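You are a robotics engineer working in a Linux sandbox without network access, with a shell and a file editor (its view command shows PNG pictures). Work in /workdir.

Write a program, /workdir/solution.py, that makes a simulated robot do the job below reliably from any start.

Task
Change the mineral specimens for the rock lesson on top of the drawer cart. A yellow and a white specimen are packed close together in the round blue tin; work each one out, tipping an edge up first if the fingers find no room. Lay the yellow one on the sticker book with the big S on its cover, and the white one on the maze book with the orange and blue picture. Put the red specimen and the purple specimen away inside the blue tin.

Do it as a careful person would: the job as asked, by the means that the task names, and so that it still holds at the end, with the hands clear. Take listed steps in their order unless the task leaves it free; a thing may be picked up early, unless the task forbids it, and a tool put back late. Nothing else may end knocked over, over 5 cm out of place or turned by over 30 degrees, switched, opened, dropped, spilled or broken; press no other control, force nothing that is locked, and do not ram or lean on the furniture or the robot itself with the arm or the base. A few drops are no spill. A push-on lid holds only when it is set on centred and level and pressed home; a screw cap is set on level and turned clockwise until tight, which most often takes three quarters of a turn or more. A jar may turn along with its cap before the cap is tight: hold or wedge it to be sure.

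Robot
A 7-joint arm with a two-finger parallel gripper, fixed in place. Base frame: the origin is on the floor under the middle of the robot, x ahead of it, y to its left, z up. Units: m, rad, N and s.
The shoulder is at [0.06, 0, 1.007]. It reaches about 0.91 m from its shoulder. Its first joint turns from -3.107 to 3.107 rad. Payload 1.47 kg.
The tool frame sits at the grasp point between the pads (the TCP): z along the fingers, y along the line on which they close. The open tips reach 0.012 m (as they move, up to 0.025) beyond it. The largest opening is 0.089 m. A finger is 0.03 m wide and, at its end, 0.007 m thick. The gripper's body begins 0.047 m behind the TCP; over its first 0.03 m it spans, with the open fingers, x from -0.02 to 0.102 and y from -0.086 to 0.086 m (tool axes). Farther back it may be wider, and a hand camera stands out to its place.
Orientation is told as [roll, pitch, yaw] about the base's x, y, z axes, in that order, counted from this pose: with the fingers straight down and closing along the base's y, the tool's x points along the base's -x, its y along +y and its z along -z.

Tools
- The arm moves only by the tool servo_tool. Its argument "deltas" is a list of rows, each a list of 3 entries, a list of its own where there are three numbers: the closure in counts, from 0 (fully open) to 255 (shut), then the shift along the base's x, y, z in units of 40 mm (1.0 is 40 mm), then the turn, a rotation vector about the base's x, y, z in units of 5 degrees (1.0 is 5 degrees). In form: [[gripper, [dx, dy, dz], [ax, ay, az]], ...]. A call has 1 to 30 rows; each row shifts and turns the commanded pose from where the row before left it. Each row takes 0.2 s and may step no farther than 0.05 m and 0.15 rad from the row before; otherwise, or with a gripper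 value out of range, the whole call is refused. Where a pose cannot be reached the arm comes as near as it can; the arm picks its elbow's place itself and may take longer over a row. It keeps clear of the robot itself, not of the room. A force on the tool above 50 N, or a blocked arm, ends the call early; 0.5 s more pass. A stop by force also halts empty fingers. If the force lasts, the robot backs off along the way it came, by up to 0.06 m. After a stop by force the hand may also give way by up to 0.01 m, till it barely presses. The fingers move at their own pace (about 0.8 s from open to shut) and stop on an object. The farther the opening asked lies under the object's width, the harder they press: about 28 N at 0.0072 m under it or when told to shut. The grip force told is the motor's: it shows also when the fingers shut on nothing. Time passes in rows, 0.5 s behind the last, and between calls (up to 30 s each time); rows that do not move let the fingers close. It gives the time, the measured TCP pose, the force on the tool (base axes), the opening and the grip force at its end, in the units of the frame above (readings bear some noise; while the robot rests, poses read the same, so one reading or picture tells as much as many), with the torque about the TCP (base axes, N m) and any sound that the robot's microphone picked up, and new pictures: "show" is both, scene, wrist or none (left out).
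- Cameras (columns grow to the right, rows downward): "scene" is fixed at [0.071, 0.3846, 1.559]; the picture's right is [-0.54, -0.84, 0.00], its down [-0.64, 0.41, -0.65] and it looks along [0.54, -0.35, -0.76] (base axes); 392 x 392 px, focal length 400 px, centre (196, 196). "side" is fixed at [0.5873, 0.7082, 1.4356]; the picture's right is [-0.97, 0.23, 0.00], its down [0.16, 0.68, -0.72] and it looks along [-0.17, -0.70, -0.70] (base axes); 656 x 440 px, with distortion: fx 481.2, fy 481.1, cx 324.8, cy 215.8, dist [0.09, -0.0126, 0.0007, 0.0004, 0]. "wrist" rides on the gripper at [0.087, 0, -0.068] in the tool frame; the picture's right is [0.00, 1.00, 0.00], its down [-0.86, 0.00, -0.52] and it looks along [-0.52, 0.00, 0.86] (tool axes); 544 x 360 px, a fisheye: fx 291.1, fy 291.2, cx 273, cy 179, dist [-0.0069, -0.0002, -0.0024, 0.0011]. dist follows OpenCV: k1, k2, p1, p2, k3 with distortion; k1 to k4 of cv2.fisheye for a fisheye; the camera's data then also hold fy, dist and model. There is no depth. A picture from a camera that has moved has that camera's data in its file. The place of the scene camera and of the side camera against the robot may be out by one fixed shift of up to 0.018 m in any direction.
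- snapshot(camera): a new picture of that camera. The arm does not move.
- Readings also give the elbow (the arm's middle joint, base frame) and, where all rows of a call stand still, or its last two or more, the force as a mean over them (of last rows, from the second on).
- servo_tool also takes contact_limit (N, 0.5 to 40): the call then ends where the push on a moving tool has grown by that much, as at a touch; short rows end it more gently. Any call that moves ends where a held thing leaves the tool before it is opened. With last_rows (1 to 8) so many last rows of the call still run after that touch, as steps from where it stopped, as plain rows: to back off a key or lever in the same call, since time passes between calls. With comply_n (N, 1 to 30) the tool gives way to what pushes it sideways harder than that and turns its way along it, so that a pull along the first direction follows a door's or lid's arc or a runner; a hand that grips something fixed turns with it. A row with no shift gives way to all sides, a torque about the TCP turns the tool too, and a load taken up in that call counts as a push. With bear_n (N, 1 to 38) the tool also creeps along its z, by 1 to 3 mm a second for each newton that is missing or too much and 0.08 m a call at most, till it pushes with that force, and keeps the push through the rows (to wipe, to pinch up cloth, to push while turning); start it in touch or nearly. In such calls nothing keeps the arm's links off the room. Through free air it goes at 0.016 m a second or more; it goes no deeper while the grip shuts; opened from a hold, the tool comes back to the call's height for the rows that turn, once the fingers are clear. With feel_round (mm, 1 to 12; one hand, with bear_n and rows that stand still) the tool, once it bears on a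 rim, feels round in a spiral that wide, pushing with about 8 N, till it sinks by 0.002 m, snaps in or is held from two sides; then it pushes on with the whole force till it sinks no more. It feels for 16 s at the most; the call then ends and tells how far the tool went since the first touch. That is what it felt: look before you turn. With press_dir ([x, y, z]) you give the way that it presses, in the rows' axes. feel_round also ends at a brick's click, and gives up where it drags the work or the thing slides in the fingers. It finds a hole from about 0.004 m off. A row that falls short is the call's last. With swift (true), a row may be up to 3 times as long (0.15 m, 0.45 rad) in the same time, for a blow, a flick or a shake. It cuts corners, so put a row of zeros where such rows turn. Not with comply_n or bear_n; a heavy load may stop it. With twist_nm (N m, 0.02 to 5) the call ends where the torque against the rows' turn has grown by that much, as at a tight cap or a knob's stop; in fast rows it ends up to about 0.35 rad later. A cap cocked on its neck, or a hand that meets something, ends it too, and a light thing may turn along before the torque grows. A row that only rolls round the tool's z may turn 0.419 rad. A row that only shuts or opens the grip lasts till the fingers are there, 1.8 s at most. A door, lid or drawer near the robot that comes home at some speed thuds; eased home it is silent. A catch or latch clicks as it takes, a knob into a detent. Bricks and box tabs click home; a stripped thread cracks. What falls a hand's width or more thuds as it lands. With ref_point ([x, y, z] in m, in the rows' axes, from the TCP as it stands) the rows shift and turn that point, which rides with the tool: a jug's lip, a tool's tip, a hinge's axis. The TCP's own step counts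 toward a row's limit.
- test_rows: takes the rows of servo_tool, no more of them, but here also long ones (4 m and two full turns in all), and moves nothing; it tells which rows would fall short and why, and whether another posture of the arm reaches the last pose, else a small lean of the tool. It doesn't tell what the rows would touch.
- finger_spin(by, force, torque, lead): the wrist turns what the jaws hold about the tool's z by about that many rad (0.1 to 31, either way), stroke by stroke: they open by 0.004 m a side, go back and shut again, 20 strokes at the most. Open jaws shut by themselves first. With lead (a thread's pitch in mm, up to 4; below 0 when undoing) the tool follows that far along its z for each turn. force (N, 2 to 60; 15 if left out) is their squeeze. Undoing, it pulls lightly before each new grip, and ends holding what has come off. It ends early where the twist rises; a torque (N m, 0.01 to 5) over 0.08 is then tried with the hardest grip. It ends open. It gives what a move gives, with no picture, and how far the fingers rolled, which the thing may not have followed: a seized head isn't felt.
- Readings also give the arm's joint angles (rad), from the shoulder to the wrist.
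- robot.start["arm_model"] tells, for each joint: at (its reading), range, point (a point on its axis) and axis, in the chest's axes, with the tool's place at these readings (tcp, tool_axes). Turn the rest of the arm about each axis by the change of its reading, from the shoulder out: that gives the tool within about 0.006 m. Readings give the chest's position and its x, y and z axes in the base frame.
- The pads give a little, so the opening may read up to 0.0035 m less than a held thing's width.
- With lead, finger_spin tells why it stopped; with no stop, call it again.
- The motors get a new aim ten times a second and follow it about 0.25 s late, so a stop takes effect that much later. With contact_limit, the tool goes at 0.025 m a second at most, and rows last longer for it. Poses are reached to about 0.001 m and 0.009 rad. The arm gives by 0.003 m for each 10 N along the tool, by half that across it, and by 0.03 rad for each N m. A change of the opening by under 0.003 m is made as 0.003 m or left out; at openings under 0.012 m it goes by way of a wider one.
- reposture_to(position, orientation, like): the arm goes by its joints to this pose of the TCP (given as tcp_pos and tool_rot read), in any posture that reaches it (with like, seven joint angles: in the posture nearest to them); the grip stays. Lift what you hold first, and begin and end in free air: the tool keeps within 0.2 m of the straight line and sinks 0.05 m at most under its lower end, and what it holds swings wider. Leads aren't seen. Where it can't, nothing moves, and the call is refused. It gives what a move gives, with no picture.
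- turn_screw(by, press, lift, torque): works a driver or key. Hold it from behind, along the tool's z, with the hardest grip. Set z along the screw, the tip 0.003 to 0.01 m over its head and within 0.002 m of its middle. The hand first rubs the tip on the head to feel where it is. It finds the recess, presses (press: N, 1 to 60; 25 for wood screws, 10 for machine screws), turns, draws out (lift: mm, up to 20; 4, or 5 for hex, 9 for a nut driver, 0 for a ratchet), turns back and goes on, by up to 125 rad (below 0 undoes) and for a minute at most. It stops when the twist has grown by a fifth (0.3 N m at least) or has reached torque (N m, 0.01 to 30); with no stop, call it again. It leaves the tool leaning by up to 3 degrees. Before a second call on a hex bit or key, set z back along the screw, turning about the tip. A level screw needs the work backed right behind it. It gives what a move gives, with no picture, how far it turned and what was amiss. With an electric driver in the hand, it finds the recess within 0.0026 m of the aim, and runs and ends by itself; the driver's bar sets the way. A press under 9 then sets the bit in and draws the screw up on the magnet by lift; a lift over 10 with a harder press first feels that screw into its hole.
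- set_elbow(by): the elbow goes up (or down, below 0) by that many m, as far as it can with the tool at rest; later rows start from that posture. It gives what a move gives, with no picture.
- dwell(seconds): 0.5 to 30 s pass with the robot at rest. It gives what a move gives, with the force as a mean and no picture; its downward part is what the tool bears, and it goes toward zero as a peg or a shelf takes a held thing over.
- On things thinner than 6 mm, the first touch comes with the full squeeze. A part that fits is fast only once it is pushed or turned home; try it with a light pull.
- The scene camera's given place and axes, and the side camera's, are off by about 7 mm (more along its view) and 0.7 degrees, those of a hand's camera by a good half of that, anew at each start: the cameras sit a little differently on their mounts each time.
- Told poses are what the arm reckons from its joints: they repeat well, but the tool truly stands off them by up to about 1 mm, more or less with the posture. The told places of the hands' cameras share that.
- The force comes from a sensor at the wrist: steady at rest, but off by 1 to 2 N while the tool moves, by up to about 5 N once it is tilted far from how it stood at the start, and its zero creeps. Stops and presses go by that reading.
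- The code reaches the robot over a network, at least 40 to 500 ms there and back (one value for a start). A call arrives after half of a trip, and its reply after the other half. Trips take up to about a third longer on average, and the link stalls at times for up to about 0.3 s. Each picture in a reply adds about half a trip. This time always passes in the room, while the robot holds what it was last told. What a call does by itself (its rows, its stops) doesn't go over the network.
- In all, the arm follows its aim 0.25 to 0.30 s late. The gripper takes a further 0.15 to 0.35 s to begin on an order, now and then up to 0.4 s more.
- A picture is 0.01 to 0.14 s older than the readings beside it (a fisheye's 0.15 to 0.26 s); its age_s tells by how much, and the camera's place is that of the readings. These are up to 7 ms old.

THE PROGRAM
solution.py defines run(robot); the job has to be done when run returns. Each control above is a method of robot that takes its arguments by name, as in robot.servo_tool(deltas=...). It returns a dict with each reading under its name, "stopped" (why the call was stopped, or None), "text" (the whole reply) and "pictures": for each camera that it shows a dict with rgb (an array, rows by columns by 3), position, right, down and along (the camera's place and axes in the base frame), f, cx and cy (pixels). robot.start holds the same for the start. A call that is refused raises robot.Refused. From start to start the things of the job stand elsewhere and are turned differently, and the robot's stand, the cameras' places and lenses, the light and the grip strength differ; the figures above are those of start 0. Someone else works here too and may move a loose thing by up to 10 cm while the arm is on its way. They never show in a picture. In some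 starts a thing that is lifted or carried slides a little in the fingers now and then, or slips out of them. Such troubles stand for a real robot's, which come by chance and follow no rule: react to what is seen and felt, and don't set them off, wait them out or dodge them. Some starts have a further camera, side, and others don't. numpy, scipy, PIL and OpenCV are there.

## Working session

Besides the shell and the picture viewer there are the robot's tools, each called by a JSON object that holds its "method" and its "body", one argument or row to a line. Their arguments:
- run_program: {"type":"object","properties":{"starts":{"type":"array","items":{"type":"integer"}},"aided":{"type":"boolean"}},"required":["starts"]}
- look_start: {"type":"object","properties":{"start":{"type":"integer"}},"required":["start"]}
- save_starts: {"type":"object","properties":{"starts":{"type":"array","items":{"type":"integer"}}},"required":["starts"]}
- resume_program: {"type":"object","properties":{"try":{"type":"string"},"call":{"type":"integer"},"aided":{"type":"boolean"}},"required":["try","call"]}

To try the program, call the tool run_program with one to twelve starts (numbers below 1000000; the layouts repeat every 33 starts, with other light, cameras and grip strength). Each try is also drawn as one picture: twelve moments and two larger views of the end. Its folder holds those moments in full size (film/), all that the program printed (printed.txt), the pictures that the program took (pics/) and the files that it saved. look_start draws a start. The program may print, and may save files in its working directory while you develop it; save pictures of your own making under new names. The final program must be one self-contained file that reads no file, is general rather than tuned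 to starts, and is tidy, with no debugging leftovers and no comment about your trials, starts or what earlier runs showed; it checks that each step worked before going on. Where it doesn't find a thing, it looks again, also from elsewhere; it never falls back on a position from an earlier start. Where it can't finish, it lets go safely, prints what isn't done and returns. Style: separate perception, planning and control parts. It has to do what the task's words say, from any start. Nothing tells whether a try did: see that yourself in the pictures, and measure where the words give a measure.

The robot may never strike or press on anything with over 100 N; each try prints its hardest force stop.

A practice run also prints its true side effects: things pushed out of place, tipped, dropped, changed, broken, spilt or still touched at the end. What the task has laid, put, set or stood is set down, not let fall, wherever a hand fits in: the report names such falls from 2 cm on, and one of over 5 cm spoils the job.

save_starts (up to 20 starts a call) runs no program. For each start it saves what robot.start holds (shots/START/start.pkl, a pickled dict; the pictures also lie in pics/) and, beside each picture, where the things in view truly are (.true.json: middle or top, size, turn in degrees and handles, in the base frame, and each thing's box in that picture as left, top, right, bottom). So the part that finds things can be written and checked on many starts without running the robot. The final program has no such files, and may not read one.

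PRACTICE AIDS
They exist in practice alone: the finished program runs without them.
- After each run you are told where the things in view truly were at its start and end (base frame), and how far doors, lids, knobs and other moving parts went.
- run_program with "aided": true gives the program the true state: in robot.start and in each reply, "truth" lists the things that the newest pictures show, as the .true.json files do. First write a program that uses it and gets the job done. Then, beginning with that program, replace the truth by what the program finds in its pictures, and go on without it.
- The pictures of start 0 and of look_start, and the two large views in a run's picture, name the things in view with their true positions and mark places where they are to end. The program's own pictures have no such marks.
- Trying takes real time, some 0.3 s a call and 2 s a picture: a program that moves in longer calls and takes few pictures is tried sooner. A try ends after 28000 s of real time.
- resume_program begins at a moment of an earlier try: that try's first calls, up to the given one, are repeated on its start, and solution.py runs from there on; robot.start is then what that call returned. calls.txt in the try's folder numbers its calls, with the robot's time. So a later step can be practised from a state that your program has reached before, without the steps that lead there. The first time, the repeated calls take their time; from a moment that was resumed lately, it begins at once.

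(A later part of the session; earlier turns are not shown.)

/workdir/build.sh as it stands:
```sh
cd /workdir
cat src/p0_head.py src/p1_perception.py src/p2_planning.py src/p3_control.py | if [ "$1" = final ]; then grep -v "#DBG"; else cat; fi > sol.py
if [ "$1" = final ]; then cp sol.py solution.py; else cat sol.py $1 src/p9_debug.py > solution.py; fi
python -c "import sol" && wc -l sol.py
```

```bash
cd /workdir && cat src/p2_planning.py
```

```text
# ---------------------------------------------------------------------------
# Planning
# ---------------------------------------------------------------------------

SHOULDER_X = 0.06
FULL_OPENING = 0.0888
TIP_DEPTH = 0.024                         # from the TCP to the ends of gripping fingers
PAD_HALF, TIP_THICKNESS = 0.015, 0.007
CAMERA_AT = np.array([0.087, 0, -0.068])  # in the tool frame
WALL_MARGIN = 0.010
HOVER_Z = TIN_RIM_Z + 0.030               # empty fingertips travel at this height or above
LIFT = 0.009                              # a specimen travels this high over bare wood
PASSING_GAP = 0.002                       # the least gap at which a finger passes a specimen
RELEASE_GAP = 0.004                       # each finger draws back this far to let go
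TIPPING_OPENING = 0.012
SWINGING_OPENING = 0.054
LEANS = np.arange(0, 27, 2) * DEG
AWKWARD = 3.0                             # a grasp of higher cost only serves to gain room
HOPELESS = 10.0                           # a grasp of higher cost comes only after tipping


@dataclass
class Pose:
    """The hand: the point between its fingertips, its turn about the vertical (counted on
    past a full turn, as the wrist winds up) and its lean about the line of closing."""
    tip: np.ndarray
    yaw: float
    lean: float = 0.0

    @property
    def rotation(self):
        return Rotation.from_euler("yz", [-self.lean, self.yaw])

    @property
    def tcp(self):
        return self.place(np.zeros(3))

    def place(self, tool_points):
        return self.tip + self.rotation.apply((tool_points - (0, 0, TIP_DEPTH)) * (-1, 1, -1))

    def at_height(self, z):
        return replace(self, tip=np.r_[self.tip[:2], z])

    def shifted(self, x=0.0, y=0.0, z=0.0):
        return replace(self, tip=self.tip + (x, y, z))


@dataclass
class Grasp:
    entry: Pose        # where the fingers go down
    pose: Pose         # where they close
    opening: float     # on the way down
    width: float       # of the specimen between the pads
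    shape: np.ndarray  # its outline in the hand: along the pads, along the line of closing
    overhang: float    # of its foot under the fingertips
    cost: float


@dataclass
class History:
    """What has been tried on a specimen: attempts in all, the rest since it was last held."""
    attempts: int = 0
    swings: int = 0
    tippings: int = 0
    failures: list = field(default_factory=list)  # turns of the hand that did not hold, with costs


def hand_hull(opening):
    """Outermost points of the fingers, knuckles, body, camera and wrist, in the tool frame."""
    knuckle = np.interp(opening, (0, 0.05, FULL_OPENING), (0.064, 0.075, 0.086))
    boxes = [((-PAD_HALF, PAD_HALF), opening / 2 + 0.013, (TIP_DEPTH,)),
             ((-0.020, 0.020), knuckle, (-0.050, -0.075)),
             ((-0.038, 0.038), 0.053, (-0.047, -0.160)),
             ((-0.057,), 0.030, (-0.086, -0.123)),
             ((0.125,), 0.030, (-0.055, -0.110))]
    points = [(x, side * y, z) for xs, y, zs in boxes for x in xs for side in (-1, 1) for z in zs]
    wrist = [(*0.045 * direction(angle), -z) for angle in np.arange(0, 360, 30) * DEG
             for z in np.arange(0.16, 0.35, 0.015)]
    return np.array(points + wrist)


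def wall_room(pose, hull, world):
    """How much nearer to the wall and its picture frame the hand may go."""
    x, _, z = pose.place(hull).T
    frame = np.interp(z, (FRAME_Z - 0.04, FRAME_Z), (0, FRAME_DEPTH))
    return (world.wall - WALL_MARGIN - frame - x).min()


def lean_limits(yaw, hull, world, inside_tin):
    """For each of LEANS, the largest x at which the fingertips may work."""
    tip = np.r_[0, 0, HOVER_Z - 0.01 if inside_tin else CART_Z + 0.02]
    return np.array([wall_room(Pose(tip, yaw, lean), hull, world) for lean in LEANS])


def neutral_yaw(place):
    """The turn of the hand over a place when the wrist is in the middle of its range."""
    return np.arctan2(place[1], place[0] - SHOULDER_X) - np.pi


def wrist_yaws(xy, step):
    """The turns of the hand that the wrist allows over a place, each with a cost."""
    yaws = np.arange(-450, 90, step) * DEG
    twists = abs(yaws - neutral_yaw(xy)) / DEG
    return [(yaw, max(0, twist - 172) / 25) for yaw, twist in zip(yaws, twists) if twist <= 200]


def straight_path(start, goal, step):
    """Poses from start to goal, one for each row of a move."""
    ends = np.array([[*pose.tip, pose.yaw, pose.lean] for pose in (start, goal)])
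    span = ends[1] - ends[0]
    count = int(max(length(span[:3]) / step, length(span[3:]) / 0.13)) + 1
    return [Pose(row[:3], *row[3:]) for row in np.linspace(*ends, count + 1)[1:]]


def off_the_wall(path, opening, world):
    """The path, bent away from the wall where the hand would come too near."""
    hull = hand_hull(opening)
    return [pose.shifted(x=min(0, wall_room(pose, hull, world) + 0.001)) for pose in path]


def overview_pose(cart):
    return Pose(np.r_[cart - (0.078, 0), CART_Z + 0.366], 0.0)


def view_pose(xy, height=0.18, yaw=-90 * DEG, back=0.0):
    """The hand camera this high over a place and this far back from it, the fingers out of the way."""
    pose = Pose(np.zeros(3), yaw, np.arctan2(back, height) - 17 * DEG)
    eye = np.r_[xy - back * direction(yaw), CART_Z + 0.01 + height]
    return replace(pose, tip=eye - pose.place(CAMERA_AT))


def close_view_poses(world, xy):
    """Three places for the hand camera in a triangle over a spot."""
    poses = [view_pose(xy, back=back) for back in (0.028, -0.028, 0)]
    *pair, middle = off_the_wall(poses, FULL_OPENING, world)
    return [middle.shifted(x=-0.05), *pair]


def search_poses(world):
    """Further places to look from when the overview misses something."""
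    spots = [world.cart + CART_HALF * (x, y) / 2 for x, y in ((1, 1), (-1, 1), (-1, -1), (1, -1))]
    return [view_pose(xy, 0.28) for xy in [world.tin, *spots] if xy is not None]


def calibration_poses(world):
    maze, sticker = world.books["maze book"].centre, world.books["sticker book"].centre
    return [view_pose(maze, 0.25, -10 * DEG, 0.05), view_pose(maze),
            view_pose(sticker), view_pose(sticker, 0.25, -170 * DEG, 0.05)]


def lies_at(world, colour, goal):
    """Whether the specimen lies down in the tin, or in the middle of the book."""
    stone = world.stones[colour]
    if goal == "tin":
        return length(stone.centre - world.tin) < TIN_INNER - 0.008 and stone.z < TIN_RIM_Z - 0.010
    return length(stone.centre - world.books[goal].centre) < 0.025


def support_z(world, points):
    """Height of the highest surface under these points."""
    if world.in_tin(points).any():
        return TIN_FLOOR_Z
    return max([CART_Z] + [BOOK_Z[name] for name, book in world.books.items()
                           if book.distance(points).min() < 0.003])


def clearance(world, colour, points, inside_tin):
    """The gap from each set of points to the tin's wall and to the other specimens."""
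    radius = np.hypot(*np.moveaxis(points - world.tin, -1, 0))
    gaps = TIN_INNER - radius.max(-1) if inside_tin else radius.min(-1) - TIN_OUTER
    for stone in world.others(colour):
        if world.in_tin(stone.centre) == inside_tin:
            gaps[gaps > 0] = np.minimum(gaps[gaps > 0], stone.distance(points[gaps > 0]).min(-1))
    return gaps


def tightness(gap, roomy):
    """The cost of a gap, rising steeply as it closes."""
    return 6 * np.maximum(0, 1 - gap / roomy) ** 2


def finger_outline(side, face, lean):
    """What a finger sweeps on its way down, with its pad at `face` on the line of closing."""
    shear = 0.034 * np.tan(lean)
    layers = ((PAD_HALF, 0.0), (PAD_HALF, TIP_THICKNESS), (0.009, 0.013))
    return np.array([(along, face + side * depth) for half, depth in layers
                     for along in np.linspace(-half - shear, half, 7)])


def both_fingers(opening, lean):
    return np.vstack([finger_outline(side, side * opening / 2, lean) for side in (-1, 1)])


def pinch_cost(shape, offset, lean, heights):
    """How badly flat pads, this far along the outline, would hold it. Its two outermost
    points lie at these heights over the fingertips; pads that pass over them meet a slope."""
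    along, across = shape.T
    touching = (along[across < across.min() + 0.001], along[across > across.max() - 0.001])
    spans = np.array([(part.min(), part.max()) for part in touching])
    on_pad = np.clip(spans, offset - 0.011, offset + 0.011)
    off_pad = np.maximum(0, np.maximum(spans[:, 0] - on_pad[:, 1], on_pad[:, 0] - spans[:, 1])).sum()
    low, high = on_pad[:, 0].max(), on_pad[:, 1].min()
    skew = max(0, low - high)
    lever = (low + high) / 2 if skew else np.clip(0, low, high)
    depths = heights - (on_pad.mean(1) - offset) * np.sin(lean)
    return (off_pad / 0.002 + skew / 0.003 + abs(lever) / 0.003 + abs(lever - offset) / 0.01
            + 3 * (np.clip(1 - depths / 0.005, 0, 1.2) ** 2).sum())


def grasp_at(world, colour, yaw):
    """The best grasp with this turn of the hand, or None. The fingers go down where they have
    room, and may then slide in along the specimen, right up to the tin's wall, before they close."""
    stone, frame = world.stones[colour], axes(yaw)
    centre = stone.centre
    inside_tin = world.in_tin(centre)
    shape = (stone.border() - centre) @ frame.T
    flanks = {-1: shape[:, 1].min(), 1: shape[:, 1].max()}
    width, middle = flanks[1] - flanks[-1], (flanks[1] + flanks[-1]) / 2
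    heights = np.array([stone.flank_height(yaw + side * 90 * DEG) for side in flanks])
    gaps = np.linspace(PASSING_GAP, 0.008, 7)
    limits = lean_limits(yaw, hand_hull(width + 2 * gaps[-1]), world, inside_tin)
    entries, holds = [], []
    for offset in np.arange(-12, 13) * 0.002:
        leans = LEANS[limits > (centre + offset * frame[0])[0]]
        if not len(leans):
            continue
        lean = leans[0]
        fingers = np.array([finger_outline(side, flank, lean) + np.outer(gaps, (0, side))[:, None]
                            for side, flank in flanks.items()])
        fingers = centre + (fingers + (offset, 0)) @ frame
        free = clearance(world, colour, fingers, inside_tin)
        if free[:, 0].min() < 0:
            continue
        floor = support_z(world, fingers)
        z = floor + (0.002 if floor > CART_Z else 0.001) + PAD_HALF * np.sin(lean)
        holds.append((pinch_cost(shape, offset, lean, heights - z) + lean / (12 * DEG),
                      Pose(np.r_[centre + (offset, middle) @ frame, z], yaw, lean)))
        costs = np.where(free > 0.001, tightness(free, 0.007) + tightness(gaps, 0.008), np.inf)
        left, right = gaps[costs.argmin(1)]
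        tip = np.r_[centre + (offset, middle + (right - left) / 2) @ frame, z]
        entries.append((costs.min(1).sum(), Pose(tip, yaw, lean), width + left + right))
    if not holds:
        return None
    tips = np.array([pose.tip for _, pose in holds])
    costs = (np.add.outer([entry[0] for entry in entries], [hold[0] for hold in holds])
             + (length(tips[:, None] - tips) / 0.012) ** 2)
    i, j = np.unravel_index(costs.argmin(), costs.shape)
    (_, entry, opening), (_, pose) = entries[i], holds[j]
    grasp = Grasp(entry, pose, opening, width, (stone.border() - pose.tip[:2]) @ frame.T,
                  pose.tip[2] - support_z(world, centre), costs[i, j])
    return grasp if np.isfinite(grasp.cost) else None


def plan_grasp(world, colour, failures=()):
    """The best way to take the specimen from above, or None if the fingers find no room."""
    stone = world.stones[colour]
    narrowest = np.ptp(stone.outline @ direction(BEARINGS), axis=0).min()
    grasps = []
    for yaw, strain in wrist_yaws(stone.centre, 5):
        if grasp := grasp_at(world, colour, yaw):
            distrust = sum(cost * max(0, 1 - 4 * np.sin(yaw - failed) ** 2) for failed, cost in failures)
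            grasp.cost += strain + abs(yaw) / 5 + (grasp.width - narrowest) / 0.005 + distrust
            grasps.append(grasp)
    return min(grasps, key=lambda grasp: grasp.cost, default=None)


def goal_spots(world, colour, goal, barred):
    """Places for the specimen's middle at a goal, a cost for each, and the surface's height."""
    if goal == "tin":
        spots = grid(world.tin, 0.038, 0.0015).reshape(-1, 2)
        spots = spots[length(spots - world.tin) < 0.038]
        return spots, np.zeros(len(spots)), TIN_FLOOR_Z
    if goal == "cart":
        spots = grid(world.cart - (0.02, 0), CART_HALF - 0.075, 0.008).reshape(-1, 2)
        room = np.min([clearance(world, colour, spots[:, None], False),
                       *(book.distance(spots) for book in world.books.values()),
                       *(length(spots - xy) - TIN_OUTER for xy in barred)], 0)
        cost = 4 * tightness(room, 0.055) + length(spots - world.stones[colour].centre) / 0.04
        best = cost.argsort()[:150]
        return spots[best], cost[best], CART_Z
    offsets = grid((0, 0), 0.01, 0.005).reshape(-1, 2)
    return world.books[goal].centre + offsets, length(offsets) / 0.008, BOOK_Z[goal]


def plan_placing(world, colour, grasp, goal, barred=()):
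    """The hand's pose for setting the held specimen down at the goal, or None if it has no room."""
    spots, spot_costs, surface = goal_spots(world, colour, goal, barred)
    first_in_tin = goal == "tin" and not world.without(colour).tinned()
    middle, opening = grasp.shape.mean(0), grasp.width + 2 * RELEASE_GAP
    hull = hand_hull(opening)
    tilts = abs(LEANS - grasp.pose.lean)
    bodies = np.array([np.vstack([grasp.shape[::2], both_fingers(opening, lean)]) for lean in LEANS])
    options = []
    for yaw, strain in wrist_yaws(spots.mean(0), 5):
        frame = axes(yaw)
        tips = spots - middle @ frame
        allowed = np.where(lean_limits(yaw, hull, world, goal == "tin") > tips[:, :1], tilts, np.inf)
        lean = allowed.argmin(1)
        free = clearance(world, colour, tips[:, None] + (bodies @ frame)[lean], goal == "tin")
        costs = (spot_costs + strain + tightness(free, 0.006 if goal == "tin" else 0.012)
                 + allowed.min(1) / (8 * DEG) + abs(yaw - grasp.pose.yaw) / 4)
        if first_in_tin:  # keep to the far half, so that the near half stays free
            costs -= (tips[:, 0] + (grasp.shape @ frame)[:, 0].min() - world.tin[0]) / 0.0011
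        costs[free < 0.001] = np.inf
        best = costs.argmin()
        if np.isfinite(costs[best]):
            tip = np.r_[tips[best], surface + grasp.overhang]
            options.append((costs[best], Pose(tip, yaw, LEANS[lean[best]])))
    return min(options, key=lambda option: option[0])[1] if options else None


def is_sound(grasp):
    return grasp is not None and grasp.cost <= AWKWARD


def difficulty(world, colour, grasp, history):
    """The cost of the grasp or, if that is less, of tipping the specimen into the open first."""
    _, gain = tipping_pull(world, colour)
    return min(grasp.cost if grasp else np.inf, HOPELESS + 2 * history.tippings - min(3, gain / 0.005))


def in_the_way(world, colour, grasp, histories):
    """Another specimen that takes up this one's place, or hems it in and is easier to move; or None."""
    goal, border = GOALS[colour], world.stones[colour].border()
    others = [name for name in world.stones if name != colour]

    def easier(name):
        stone, history = world.stones[name], histories[name]
        if not stone.measured or stone.distance(border).min() > 0.02 or lies_at(world, name, GOALS[name]):
            return False
        cost = difficulty(world, name, plan_grasp(world, name, history.failures), history)
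        return cost <= max(AWKWARD, difficulty(world, colour, grasp, histories[colour]) - 1)

    if not is_sound(grasp):
        return next(filter(easier, others), None)
    if plan_placing(world, colour, grasp, goal):
        return None
    return next((name for name in others if plan_placing(world.without(name), colour, grasp, goal)), None)


def plan_carry(world, colour, grasp, start, goal):
    """A low path for the held specimen, to just over the goal. It keeps away from the gap behind the
    cart, and rises only over other things, by enough to clear them even if it slides in the fingers."""
    stone = world.stones[colour]
    spare = np.clip(stone.z - support_z(world, stone.centre), 0.012, 0.022)

    def raised(pose):
        xy = pose.tip[:2]
        things = [(TIN_RIM_Z, length(xy - world.tin) - TIN_OUTER)]
        things += [(BOOK_Z[name], book.distance(xy)) for name, book in world.books.items()]
        things += [(other.z + 0.014, other.distance(xy)) for other in world.others(colour)]
        foot = max(top + spare - 1.5 * max(0, distance - 0.05) for top, distance in things)
        return pose.at_height(max(foot, CART_Z + LIFT) + grasp.overhang)

    detour = [pose.shifted(x=world.cart[0] - pose.tip[0]) for pose in (start, goal)
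              if pose.tip[0] > world.cart[0] + 0.03 and not world.in_tin(pose.tip[:2])]
    legs = zip([start, *detour], [*detour, goal])
    path = [raised(pose) for leg in legs for pose in straight_path(*leg, 0.014)]
    return straight_path(start, raised(start), 0.012) + path


def swinging_strokes(world, stone):
    """Strokes of a finger's edge towards the tin's middle that meet the specimen on a flank
    facing the wall: their starts, their pulls, and how deep they bite into its outline."""
    centre, border = stone.centre, stone.border()
    normals = unit(np.roll(border, -1, 0) - np.roll(border, 1, 0))[:, ::-1] * (1, -1)
    ways = unit(np.array([world.tin - border + ahead * (centre - border) for ahead in (0, 0.6, 1.2)]))
    squareness = -(ways * normals).sum(-1)
    useful = np.nonzero((squareness > 0.25) & (normals @ (centre - world.tin) > 0))
    spots, ways = border[useful[1]], ways[useful]
    starts = spots - ways * (PASSING_GAP / squareness[useful])[:, None]
    return starts, spots + 0.018 * ways - starts, -stone.distance(spots + 0.012 * ways)


def plan_swinging(world, colour):
    """For a specimen alone at the tin's wall: a pose with one finger's edge in the gap behind its
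    end, and the pull that swings this end into the open. None if there is no such gap."""
    stone = world.stones[colour]
    alone = world.in_tin(stone.centre) and not world.without(colour).tinned()
    if not alone or length(stone.outline - world.tin).max() < TIN_INNER - 0.012:
        return None
    edges, pulls, bites = swinging_strokes(world, stone)
    corners = [np.array([end * PAD_HALF, side * (SWINGING_OPENING / 2 + depth)])
               for end, side, depth in product((-1, 1), (-1, 1), (0, TIP_THICKNESS))]
    hull, options = hand_hull(SWINGING_OPENING), []
    for yaw, strain in wrist_yaws(stone.centre, 10):
        limits = lean_limits(yaw, hull, world, inside_tin=True)
        for (lean, limit), corner in product(zip(LEANS[::3], limits[::3]), corners):
            tips = edges - corner @ axes(yaw)
            fingers = tips[:, None] + both_fingers(SWINGING_OPENING, lean).reshape(2, 1, -1, 2) @ axes(yaw)
            swept = np.concatenate([fingers, fingers + pulls[:, None]], axis=2)
            free = np.maximum(*(clearance(world, colour, swept, inside) for inside in (True, False)))
            free = np.minimum(free, stone.distance(fingers).min(-1)).min(0)
            for k in np.flatnonzero((free > 0.001) & (np.maximum(tips, tips + pulls)[:, 0] < limit)):
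                pose = Pose(np.r_[tips[k], TIN_FLOOR_Z + 0.004 + PAD_HALF * np.sin(lean)], yaw, lean)
                options.append((strain + abs(yaw) / 10 + 3 * lean - bites[k] / 0.002, pose, pulls[k]))
    return min(options, key=lambda option: option[0])[1:] if options else None


def tipping_pull(world, colour):
    """The pull on its top that draws the specimen best into the open, and the room that it gains.
    It goes half as far as the fingers if it rolls, and just as far if it slides."""
    stone = world.stones[colour]

    def room(points):
        free = clearance(world, colour, points, world.in_tin(stone.centre))
        return np.minimum(free, -world.off_cart(points).max(-1))

    pulls = np.vstack([reach * direction(BEARINGS[::3]).T for reach in (0.018, 0.026, 0.034)])
    shifts = np.multiply.outer((0.5, 1), pulls)[:, :, None]
    squeeze = np.maximum(0, -room(stone.border() + shifts).min(0))
    gains = room(stone.centre + shifts).mean(0) - room(stone.centre[None, None]) - 5 * squeeze
    return pulls[gains.argmax()], gains.max()


def plan_tipping(world, colour):
    """Where the fingertips bear on a hemmed-in specimen, and their pull. None if they do not get there."""
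    stone = world.stones[colour]
    inside_tin = world.in_tin(stone.centre)
    pull, _ = tipping_pull(world, colour)
    spots = grid(stone.centre, 0.008, 0.002).reshape(-1, 2)
    off_edge = length(spots - stone.centre + 0.006 * unit(pull))
    hull, options = hand_hull(TIPPING_OPENING), []
    for yaw, strain in wrist_yaws(stone.centre, 15):
        askew = abs(np.sin(yaw - np.arctan2(pull[1], pull[0])))
        for lean, limit in zip(LEANS, lean_limits(yaw, hull, world, inside_tin)):
            fingers = spots[:, None] + both_fingers(TIPPING_OPENING, lean / 2) @ axes(yaw)
            swept = np.hstack([fingers, fingers + pull])
            free = clearance(replace(world, stones={}), colour, swept, inside_tin)
            for k in np.flatnonzero((free > 0.002) & (spots[:, 0] < limit)):
                options.append((strain + abs(yaw) / 5 + 3 * lean + askew + off_edge[k] / 0.004,
                                Pose(np.r_[spots[k], stone.z - 0.004], yaw, lean), pull))
    return min(options, key=lambda option: option[0])[1:] if options else None
```

```bash
cd /workdir && cat src/p3_control.py; cat src/p9_debug.py; cat hook8.py
```

```text
# ---------------------------------------------------------------------------
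# Control
# ---------------------------------------------------------------------------

SQUEEZE = 0.004                        # the jaws are asked to close this far under the specimen's width
ATTEMPTS, SWINGS, TIPPINGS = 16, 5, 4  # for each specimen


class Arm:
    """Moves of the hand and the fingers."""

    def __init__(self, robot):
        self.robot, self.state = robot, robot.start
        self.world = None
        self.opening = FULL_OPENING
        self.aim_at_reading()

    @property
    def width(self):
        return self.state["gripper_width"]

    @property
    def height(self):
        return self.state["tcp_pos"][2]

    def reading(self):
        return np.array(self.state["tcp_pos"]), Rotation.from_euler("xyz", self.state["tool_rot"])

    def aim_at_reading(self):
        self.aim = self.reading()
        _, pitch, yaw = self.state["tool_rot"]
        wound = neutral_yaw(self.aim[0]) - self.state["joint angles"][6]
        yaw += 2 * np.pi * round((wound - yaw) / (2 * np.pi))
        self.pose = Pose(self.aim[0] + self.aim[1].apply((0, 0, -TIP_DEPTH)), yaw, -pitch)

    def true_up(self):
        """At rest in free air: take up what touches have put between the aim and the hand."""
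        position, rotation = self.reading()
        self.aim = (self.aim[0] + position) / 2, Rotation.concatenate([self.aim[1], rotation]).mean()

    def rows_to(self, pose):
        shift = pose.tcp - self.aim[0]
        turn = (pose.rotation * self.aim[1].inv()).as_rotvec()
        parts = int(max(length(shift) / 0.048, length(turn) / 0.145)) + 1
        self.pose, self.aim = pose, (pose.tcp, pose.rotation)
        return [(shift / parts, turn / parts)] * parts

    def send(self, rows, **options):
        closure = int(np.clip(round(255 * (1 - self.opening / FULL_OPENING)), 0, 255))
        deltas = [[closure, (shift / 0.04).tolist(), (turn / (5 * DEG)).tolist()] for shift, turn in rows]
        self.state = self.robot.servo_tool(deltas=deltas, **options)

    def follow(self, path, **options):
        """Go along a path; tell whether the hand got to its end."""
        if self.world:
            path = off_the_wall(path, max(self.opening, self.width), self.world)
        while path:
            rows = []
            while path and len(rows) < 26:
                rows += self.rows_to(path.pop(0))
            self.send(rows, **options)
            position, rotation = self.reading()
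            off = max(length(position - self.aim[0]), 0.1 * (rotation * self.aim[1].inv()).magnitude())
            if self.state["stopped"] or off > 0.005:
                self.aim_at_reading()
                return False
        return True

    def approach(self, goal, step=0.035, **options):
        return self.follow(straight_path(self.pose, goal, step), **options)

    def move(self, goal, step=0.035):
        if not self.approach(goal, step):
            raise Setback(self.state["stopped"] or "a pose is out of reach")

    def feel(self, goal, step):
        """Creep towards a pose; tell whether something was touched on the way."""
        return not self.approach(goal, step, contact_limit=3.5)

    def rise(self, z):
        if self.pose.tip[2] < z:
            self.approach(self.pose.at_height(z), 0.012)

    def rest(self, rows=2):
        self.send([(np.zeros(3), np.zeros(3))] * rows)
        if self.state["stopped"]:
            self.aim_at_reading()

    def untwist(self):
        """High in free air: bring a twisted upper arm back to the middle of its range."""
        joints = self.state["joint angles"]
        if abs(joints[2]) > 60 * DEG:
            like = [float(neutral_yaw(self.aim[0]) + np.pi), 0.0, 0.0, joints[3], 0.0, *joints[5:]]
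            with suppress(self.robot.Refused):
                self.state = self.robot.reposture_to(position=self.state["tcp_pos"],
                                                     orientation=self.state["tool_rot"], like=like)
                self.aim_at_reading()

    def set_fingers(self, opening):
        self.opening = opening
        self.rest()

    def holds(self):
        if self.state["stopped"]:  # a stop also halts empty fingers
            self.rest()
        return self.width > max(0.014, self.opening + 0.0012)

    def close_on(self, width):
        """Close until the pads press on something, firmly but not hard; tell whether they do."""
        self.set_fingers(width - SQUEEZE)
        while not self.holds() and self.opening > max(0.016, width - 0.016):
            self.set_fingers(self.opening - 0.0035)
        if self.holds() and abs(self.width - self.opening - SQUEEZE) > 0.001:
            width = self.width
            self.set_fingers(width + 0.003)
            self.set_fingers(width - SQUEEZE)
        return self.holds()


class Job:
    """Looks, moves one specimen, and looks again until all lie where they belong."""

    def __init__(self, robot):
        self.robot, self.arm = robot, Arm(robot)
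        self.world = None
        self.mount = np.zeros(6)
        self.held = None  # colour and grasp of the specimen in the fingers
        self.histories = {colour: History() for colour in GOALS}

    # Looking

    def shoot(self, camera="wrist"):
        return self.robot.snapshot(camera=camera)["pictures"][camera]

    def look(self, pose=None):
        """A picture of the hand camera, from the given pose or from where it is."""
        if pose:
            self.arm.opening = FULL_OPENING
            self.arm.approach(pose)
        self.arm.rest(1)
        if pose:
            self.arm.true_up()
        picture = Picture(self.shoot(), self.mount)
        return picture.balance(self.world.cart) if self.world else picture

    def fixed_views(self):
        return (Picture(self.shoot(name)) for name in self.robot.start["pictures"] if name != "wrist")

    def locate_cart(self):
        def views():
            yield from self.fixed_views()
            for y in (0.0, 0.25, -0.25):
                yield self.look(Pose(np.array([0.36, y, CART_Z + 0.42]), -30 * DEG, 20 * DEG))

        for picture in views():
            cart = find_cart(picture, (0.55, 0), (0.5, 0.8), 0.005)
            if cart is not None and find_tin(picture.balance(cart), cart) is not None:
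                self.world = self.arm.world = World(cart)
                return
        raise Setback("the cart with the tin is not in sight")

    def survey(self):
        """Find everything anew, from above the cart and if need be from elsewhere."""
        world = self.world
        pictures = [self.look(overview_pose(world.cart))]
        self.arm.untwist()
        cart = find_cart(pictures[0], world.cart, CART_HALF + 0.08, 0.002)
        if cart is not None:
            world.cart = cart

        def further_views():
            yield from map(self.look, search_poses(world))
            yield from (picture.balance(world.cart) for picture in self.fixed_views())

        def seek(find, further=further_views()):
            for picture in pictures:
                if (found := find(picture)) is not None:
                    return found
            for picture in further:
                pictures.append(picture)
                if (found := find(picture)) is not None:
                    return found
            return None

        tin = seek(lambda picture: find_tin(picture, world.cart))
        books = {name: seek(lambda picture: find_book(picture, name, world.cart)) for name in BOOK_Z}
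        if tin is None or not all(books.values()):
            raise Setback("the tin or a book is not in sight")
        world.tin, world.books = tin, books
        whole_top = world.cart, CART_HALF + 0.03
        for colour in GOALS:
            stone = seek(lambda picture: find_stone(picture, colour, world, *whole_top, 0.0015))
            last = world.stones.pop(colour, None)
            if stone:
                unmoved = last and last.measured and length(stone.centre - last.centre) < 0.012
                world.stones[colour] = last if unmoved else stone
        return pictures[0]

    def calibrate(self):
        for _ in range(3):
            pictures = [self.survey(), *map(self.look, calibration_poses(self.world))]
            mount = fit_mount([picture.data for picture in pictures], self.world.books.values())
            if mount is not None:
                self.mount = mount
                return
        print("The hand camera's views do not agree; going on with its told place.")

    def inspect(self, spot):
        """Measure what lies at a place, or in the tin there, in three close views; give the colours."""
        world = self.world
        at_tin = world.in_tin(spot)
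        if at_tin:
            spot = world.tin
        pictures = [self.look(pose) for pose in close_view_poses(world, spot)]
        if at_tin:
            tins = [find_tin(picture, world.cart) for picture in pictures]
            if any(tin is None or length(tin - spot) > 0.03 for tin in tins):
                raise Setback("the tin is not where it was")
            world.tin = np.mean(tins, 0)
        nearby = [colour for colour, stone in world.stones.items() if length(stone.centre - spot) < 0.08]
        seen = []
        for colour in GOALS if at_tin else nearby:  # elsewhere a cover's print may pass for a specimen
            stones = [find_stone(picture, colour, world, spot, 0.09, 0.0006) for picture in pictures]
            if not all(stones):
                continue
            centres = np.array([stone.centre for stone in stones])
            if length(centres - spot).min() < 0.065 and length(np.ptp(centres, axis=0)) < 0.02:
                world.stones[colour] = merge_views(pictures, stones)
                seen.append(colour)
        return seen

    def measure(self, colour):
        if colour not in self.inspect(self.world.stones[colour].centre):
            self.world.mistakes.append((colour, self.world.stones.pop(colour).centre))
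            raise Setback(f"the {colour} specimen is not where it was")

    # Handling

    def check_hold(self):
        if not self.arm.holds():
            colour, self.held = self.held[0], None
            raise Setback(f"the {colour} specimen slipped out of the fingers")

    def swing_free(self, pose, pull):
        """Reach behind the end of a specimen that lies along the tin's wall and turn it off the wall."""
        arm = self.arm
        arm.set_fingers(SWINGING_OPENING)
        arm.move(pose.at_height(HOVER_Z))
        if arm.feel(pose, 0.003):
            arm.move(arm.pose.shifted(z=0.0012))
        arm.feel(arm.pose.shifted(*pull), 0.002)
        arm.move(arm.pose.shifted(*-0.003 * unit(pull)))
        arm.rise(HOVER_Z)

    def tip_free(self, pose, pull):
        """Bear on the specimen's edge and draw it out to where the fingers fit beside it."""
        arm = self.arm
        arm.set_fingers(TIPPING_OPENING)
        arm.move(pose.at_height(HOVER_Z))
        if arm.feel(pose, 0.0015):
            arm.send([(np.r_[pull, 0] / 25, np.zeros(3))] * 25, bear_n=3)
            arm.aim_at_reading()
        arm.rise(HOVER_Z)

    def pick(self, colour, grasp):
        arm, entry, history = self.arm, grasp.entry, self.histories[colour]

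        def failure(cost, what):
            history.failures.append((entry.yaw, cost))
            return Setback(f"the fingers {what} the {colour} specimen")

        arm.set_fingers(grasp.opening)
        arm.move(entry.at_height(HOVER_Z))
        touched = arm.feel(entry, 0.003)
        if touched:
            arm.move(arm.pose.shifted(z=0.0012))
        if not still_there(self.look(), colour, self.world):
            raise failure(0, "did not come upon")
        if touched and arm.pose.tip[2] > max(entry.tip[2] + 0.004, self.world.stones[colour].z - 0.008):
            raise failure(3, "met something beside")
        if length(grasp.pose.tip - entry.tip) > 0.0015:
            arm.opening = grasp.width + 2 * PASSING_GAP
            arm.feel(grasp.pose.shifted(z=arm.pose.tip[2] - entry.tip[2]), 0.002)
        height = arm.height
        if not arm.close_on(grasp.width):
            raise failure(3, "missed")
        if arm.height > height + 0.0013:
            raise failure(4, "rode up a sloping flank of")
        width, low = arm.width, arm.pose
        arm.approach(low.shifted(z=LIFT), 0.003)
        if not arm.holds() or arm.width < width - 0.0015:
            if arm.holds():
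                arm.feel(low, 0.001)
            raise failure(1 if is_sound(grasp) else 3, "lost")
        self.histories[colour] = History(history.attempts)
        self.held = colour, replace(grasp, width=arm.width)

    def lower(self, pose):
        """Feel the specimen down onto its surface, edging off what is in the way; tell if it is down."""
        arm, world = self.arm, self.world
        colour, grasp = self.held
        spot = pose.tip[:2] + grasp.shape.mean(0) @ axes(pose.yaw)
        neighbours = [stone.centre for stone in world.without(colour).tinned()]
        for tries_left in (3, 2, 1, 0):
            touched = arm.feel(pose.shifted(z=0.005), 0.0025) or arm.feel(pose.shifted(z=-0.008), 0.001)
            short = arm.pose.tip[2] - pose.tip[2]
            if touched and short < 0.006:
                return True
            self.check_hold()
            if not touched or not world.in_tin(spot):
                return touched and short < 0.02
            on_rim = short > 0.018
            if not tries_left or not (on_rim or neighbours):
                return not on_rim
            way = world.tin - spot if on_rim else spot - neighbours[0]
            pose = pose.shifted(*0.0025 * unit(way))
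            arm.rise(arm.pose.tip[2] + 0.005)
            arm.move(pose.at_height(arm.pose.tip[2]))

    def release(self):
        self.held = None
        self.arm.set_fingers(self.arm.width + 2 * RELEASE_GAP)
        self.arm.rise(HOVER_Z)

    def put(self, pose, goal):
        """Carry the held specimen over the goal and set it down; tell whether that worked."""
        colour, grasp = self.held
        arrived = self.arm.follow(plan_carry(self.world, colour, grasp, self.arm.pose, pose))
        self.check_hold()
        if arrived and (goal == "cart" or goal_in_place(self.look(), goal, self.world)) and self.lower(pose):
            outline = pose.tip[:2] + grasp.shape @ axes(pose.yaw)
            self.world.stones[colour] = Stone(outline, pose.tip[2] + STONE_WAIST)
            self.release()
        return not self.held

    def put_aside(self):
        """Set the held specimen down on a free part of the cart, or at worst where it is."""
        barred = []
        while len(barred) < 3 and (pose := plan_placing(self.world, *self.held, "cart", barred)):
            if self.put(pose, "cart"):
                return
            barred.append(pose.tip[:2])
        self.arm.feel(self.arm.pose.at_height(CART_Z), 0.002)
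        self.release()

    def work_free(self, colour, grasp):
        """Swing or tip the specimen into the open if that promises more than its grasp; tell if so."""
        world, history = self.world, self.histories[colour]
        stuck = (grasp is None or len(history.failures) >= 3
                 or grasp.cost > difficulty(world, colour, grasp, history))
        if history.swings < SWINGS and (swing := plan_swinging(world, colour)):
            history.swings += 1
            self.swing_free(*swing)
        elif stuck and history.tippings < TIPPINGS and (tipping := plan_tipping(world, colour)):
            history.tippings += 1
            self.tip_free(*tipping)
        else:
            return False
        history.failures.clear()
        return True

    def transfer(self, colour, grasp, goal):
        """Bring a specimen to a goal, or at least to where it can be taken better."""
        world = self.world
        stone = world.stones[colour]
        stone.measured = False
        if not is_sound(grasp) and self.work_free(colour, grasp):
            return
        if grasp is None:
            raise Setback(f"the fingers find no room beside the {colour} specimen")
        last_attempt = self.histories[colour].attempts == ATTEMPTS - 1
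        direct = is_sound(grasp) or world.in_tin(stone.centre) or last_attempt
        self.pick(colour, grasp)
        pose = direct and plan_placing(world, *self.held, goal)
        if not (pose and self.put(pose, goal)):
            self.put_aside()

    def stand_clear(self):
        """Set down what is held, free the fingers and lift them over the things."""
        if self.held:
            self.arm.feel(self.arm.pose.at_height(CART_Z), 0.002)
        if self.held or self.arm.holds():
            self.release()
        self.arm.rise(HOVER_Z)

    # The job as a whole

    def undone(self):
        stones = self.world.stones if self.world else {}
        return [colour for colour, goal in GOALS.items()
                if not (colour in stones and stones[colour].measured and lies_at(self.world, colour, goal))]

    def next_colour(self):
        return next((colour for colour in self.undone()
                     if colour in self.world.stones and self.histories[colour].attempts < ATTEMPTS), None)

    def advance(self, colour):
        """Look closely at a specimen and move it unless it is in its place; tell whether it was."""
        world, goal = self.world, GOALS[colour]
        self.measure(colour)
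        if lies_at(world, colour, goal):
            return True
        from_tin = length(world.stones[colour].centre - world.tin)
        if from_tin > TIN_INNER and (goal == "tin" or from_tin < 2 * TIN_OUTER):
            self.inspect(world.tin)
        grasp = plan_grasp(world, colour, self.histories[colour].failures)
        if other := in_the_way(world, colour, grasp, self.histories):
            self.measure(other)
            colour, goal = other, goal if GOALS[other] == goal else "cart"
            grasp = plan_grasp(world, colour, self.histories[colour].failures)
        self.transfer(colour, grasp, goal)
        return False

    def work(self):
        self.locate_cart()
        self.calibrate()
        self.survey()
        while colour := self.next_colour():
            try:
                if self.advance(colour) and self.next_colour():
                    continue
            except Setback as setback:
                print(f"Setback: {setback}.")
                self.stand_clear()
            self.histories[colour].attempts += 1
            self.survey()


def run(robot):
    job = Job(robot)
    try:
        job.work()
    except Exception as trouble:
        print(f"Stopped: {trouble}.")
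        job.stand_clear()
    for colour in job.undone():
        print(f"Not done: the {colour} specimen is not at the {GOALS[colour]}.")
    if not job.undone():
        print("All four specimens are in their places.")


# ---- development harness (not part of the final program)
import pickle, traceback, time as _time
_F=open('dbg.txt','a'); _LOG=[]
def _p(*a): print(*a,file=_F,flush=True)
def _fmt(v):
    if isinstance(v,Pose): return 'Pose(%s yaw %.0f lean %.0f)'%(np.round(v.tip,4),v.yaw/DEG,v.lean/DEG)
    if isinstance(v,Grasp): return 'Grasp(%s in %.0f open %.4f w %.4f cost %.2f)'%(_fmt(v.pose),1e3*length(v.pose.tip-v.entry.tip),v.opening,v.width,v.cost)
    if isinstance(v,Stone): return 'Stone(%s z %.4f) %s'%(np.round(v.centre,4),v.z,' '.join('%.0f'%h for h in (v.heights[::4]-CART_Z)*1e3))
    if isinstance(v,np.ndarray): return str(np.round(v,4))
    if isinstance(v,tuple): return ' '.join(map(_fmt,v))
    return str(v)
def _wrap(name):
    f=globals()[name]
    def g(*a,**k):
        t=_time.process_time(); r=f(*a,**k); _p('  *',name,[x for x in a if isinstance(x,str)],'->',_fmt(r),'%.1fs'%(_time.process_time()-t))
        if name.startswith('plan_'):
            w=a[0]; _LOG.append((name,dict(cart=w.cart,tin=w.tin,books={n:(b.centre,b.angle) for n,b in w.books.items()},stones={n:(s.outline,s.z,s.heights,s.measured) for n,s in w.stones.items()},colour=a[1])))
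        if name=='fit_mount': _LOG.append((name,r))
        return r
    globals()[name]=g
for _n in ('plan_grasp','plan_placing','plan_tipping','plan_swinging','still_there','goal_in_place','fit_mount','merge_views','in_the_way'): _wrap(_n)
class _Spy:
    def __init__(s,r): s.r=r; s.start=r.start; s.Refused=r.Refused; s.n=0; s.T={}; s.truth(r.start)
    def truth(s,l):
        for t in l.get('truth') or []:
            k=t['name'].split()[0]
            if k in('pyrite','quartz','jasper','amethyst','notions','sticker','puzzle'):
                v=(t['centre'],t['yaw'],t['tilt'])
                if s.T.get(k)!=v: _p('      truth',k,*v)
                s.T[k]=v
    def servo_tool(s,**k):
        l=s.r.servo_tool(**k); s.n+=1
        _p(s.n,'t',l['time_s'],len(k['deltas']),'rows',{a:b for a,b in k.items() if a!='deltas'} or '',l['tcp_pos'],np.round(np.degrees(l['tool_rot'])).astype(int),'g',k['deltas'][0][0],l['gripper_width'],l['finger_force'],l['ft_force'],'J7',l['joint angles'][6],(l['stopped'] or '')[:70],' '*60,'JJ',l['joint angles'],*[x[:130] for x in l['text'].splitlines() if 'out of reach' in x])
        s.truth(l); return l
    def snapshot(s,**k):
        l=s.r.snapshot(**k); s.n+=1; _p(s.n,'snap',k['camera']); s.truth(l)
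        d=dict(l['pictures'][k['camera']]); d['rgb']=cv2.imencode('.png',np.asarray(d['rgb']))[1]; _LOG.append(('snap',s.n,d,dict(s.T))); return l
    def __getattr__(s,n):
        f=getattr(s.r,n)
        def g(**k):
            s.n+=1; _p(s.n,n,k); l=f(**k); _p('   ->',l['time_s'],l['tcp_pos'],l['tool_rot'],'JJ',l['joint angles']); return l
        return g
_run=run
def run(robot):
    try: _run(_Spy(robot))
    except Exception: _p(traceback.format_exc()); raise
    finally: pickle.dump(_LOG,open('log.pkl','wb'))

_print=print
def print(*a,**k):
    if 'file' in k or not str(a[0]).startswith('Setback'): _print(*a,**k)
    else: _p('SB',*a)
```

```bash
cd /workdir && sh build.sh hook8.py && cat rep4.py | head -40; ls runs | tail -5
```

```text
1350 sol.py
import sys,re,glob,numpy as np
KN={'w':'quartz','y':'pyrite','r':'jasper','p':'amethyst'}
for d in sorted(glob.glob(f'runs/{sys.argv[1]}_start*'),key=lambda d:int(re.findall(r'start(\d+)',d)[0])):
  o=d[14:]+':'; T={}; last=None; n=0
  for l in open(d+'/dbg.txt'):
    if l[0].isdigit(): n=l.split()[0]
    if ' truth ' in l:
        m=re.search(r'truth (\w+) (\[.*\]) (\S+) (\S+)',l); T[m[1]]=(np.array(eval(m[2])),float(m[3]),float(m[4]))
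    if m:=re.search(r"plan_grasp \['(\w)\w+'\] -> (?:None|.*cost (\S+)\))",l):
        t=T['notions']
        if last and (np.linalg.norm(t[0]-last[0])>0.005 or abs((t[1]-last[1]+180)%360-180)>4): o+=' <tin %.0fmm %.0fdeg @%s>'%(1e3*np.linalg.norm(t[0]-last[0]),(t[1]-last[1]+180)%360-180,n)
        last=t; o+=' '+m[1]+('-' if m[2] is None else '%.0f'%float(m[2]))
    elif 'plan_swinging' in l and 'None' not in l: o+='S'
    elif 'plan_tipping' in l: o+='T'
    elif 'plan_placing' in l and "'cart'" in l: o+='c'
    elif l.startswith('RIGDROP'): o+='D'
    elif l.startswith('SB') and not(o[-1]=='D' and 'slipped' in l): o+='!'+('slip' if 'slipped' in l else '_'.join(l.split()[4:7]))+'@'+n
    elif 'Traceback' in l: o+='CRASH'
  print(o)
040_start140
040_start141
040_start142
040_start143
040_start146
```

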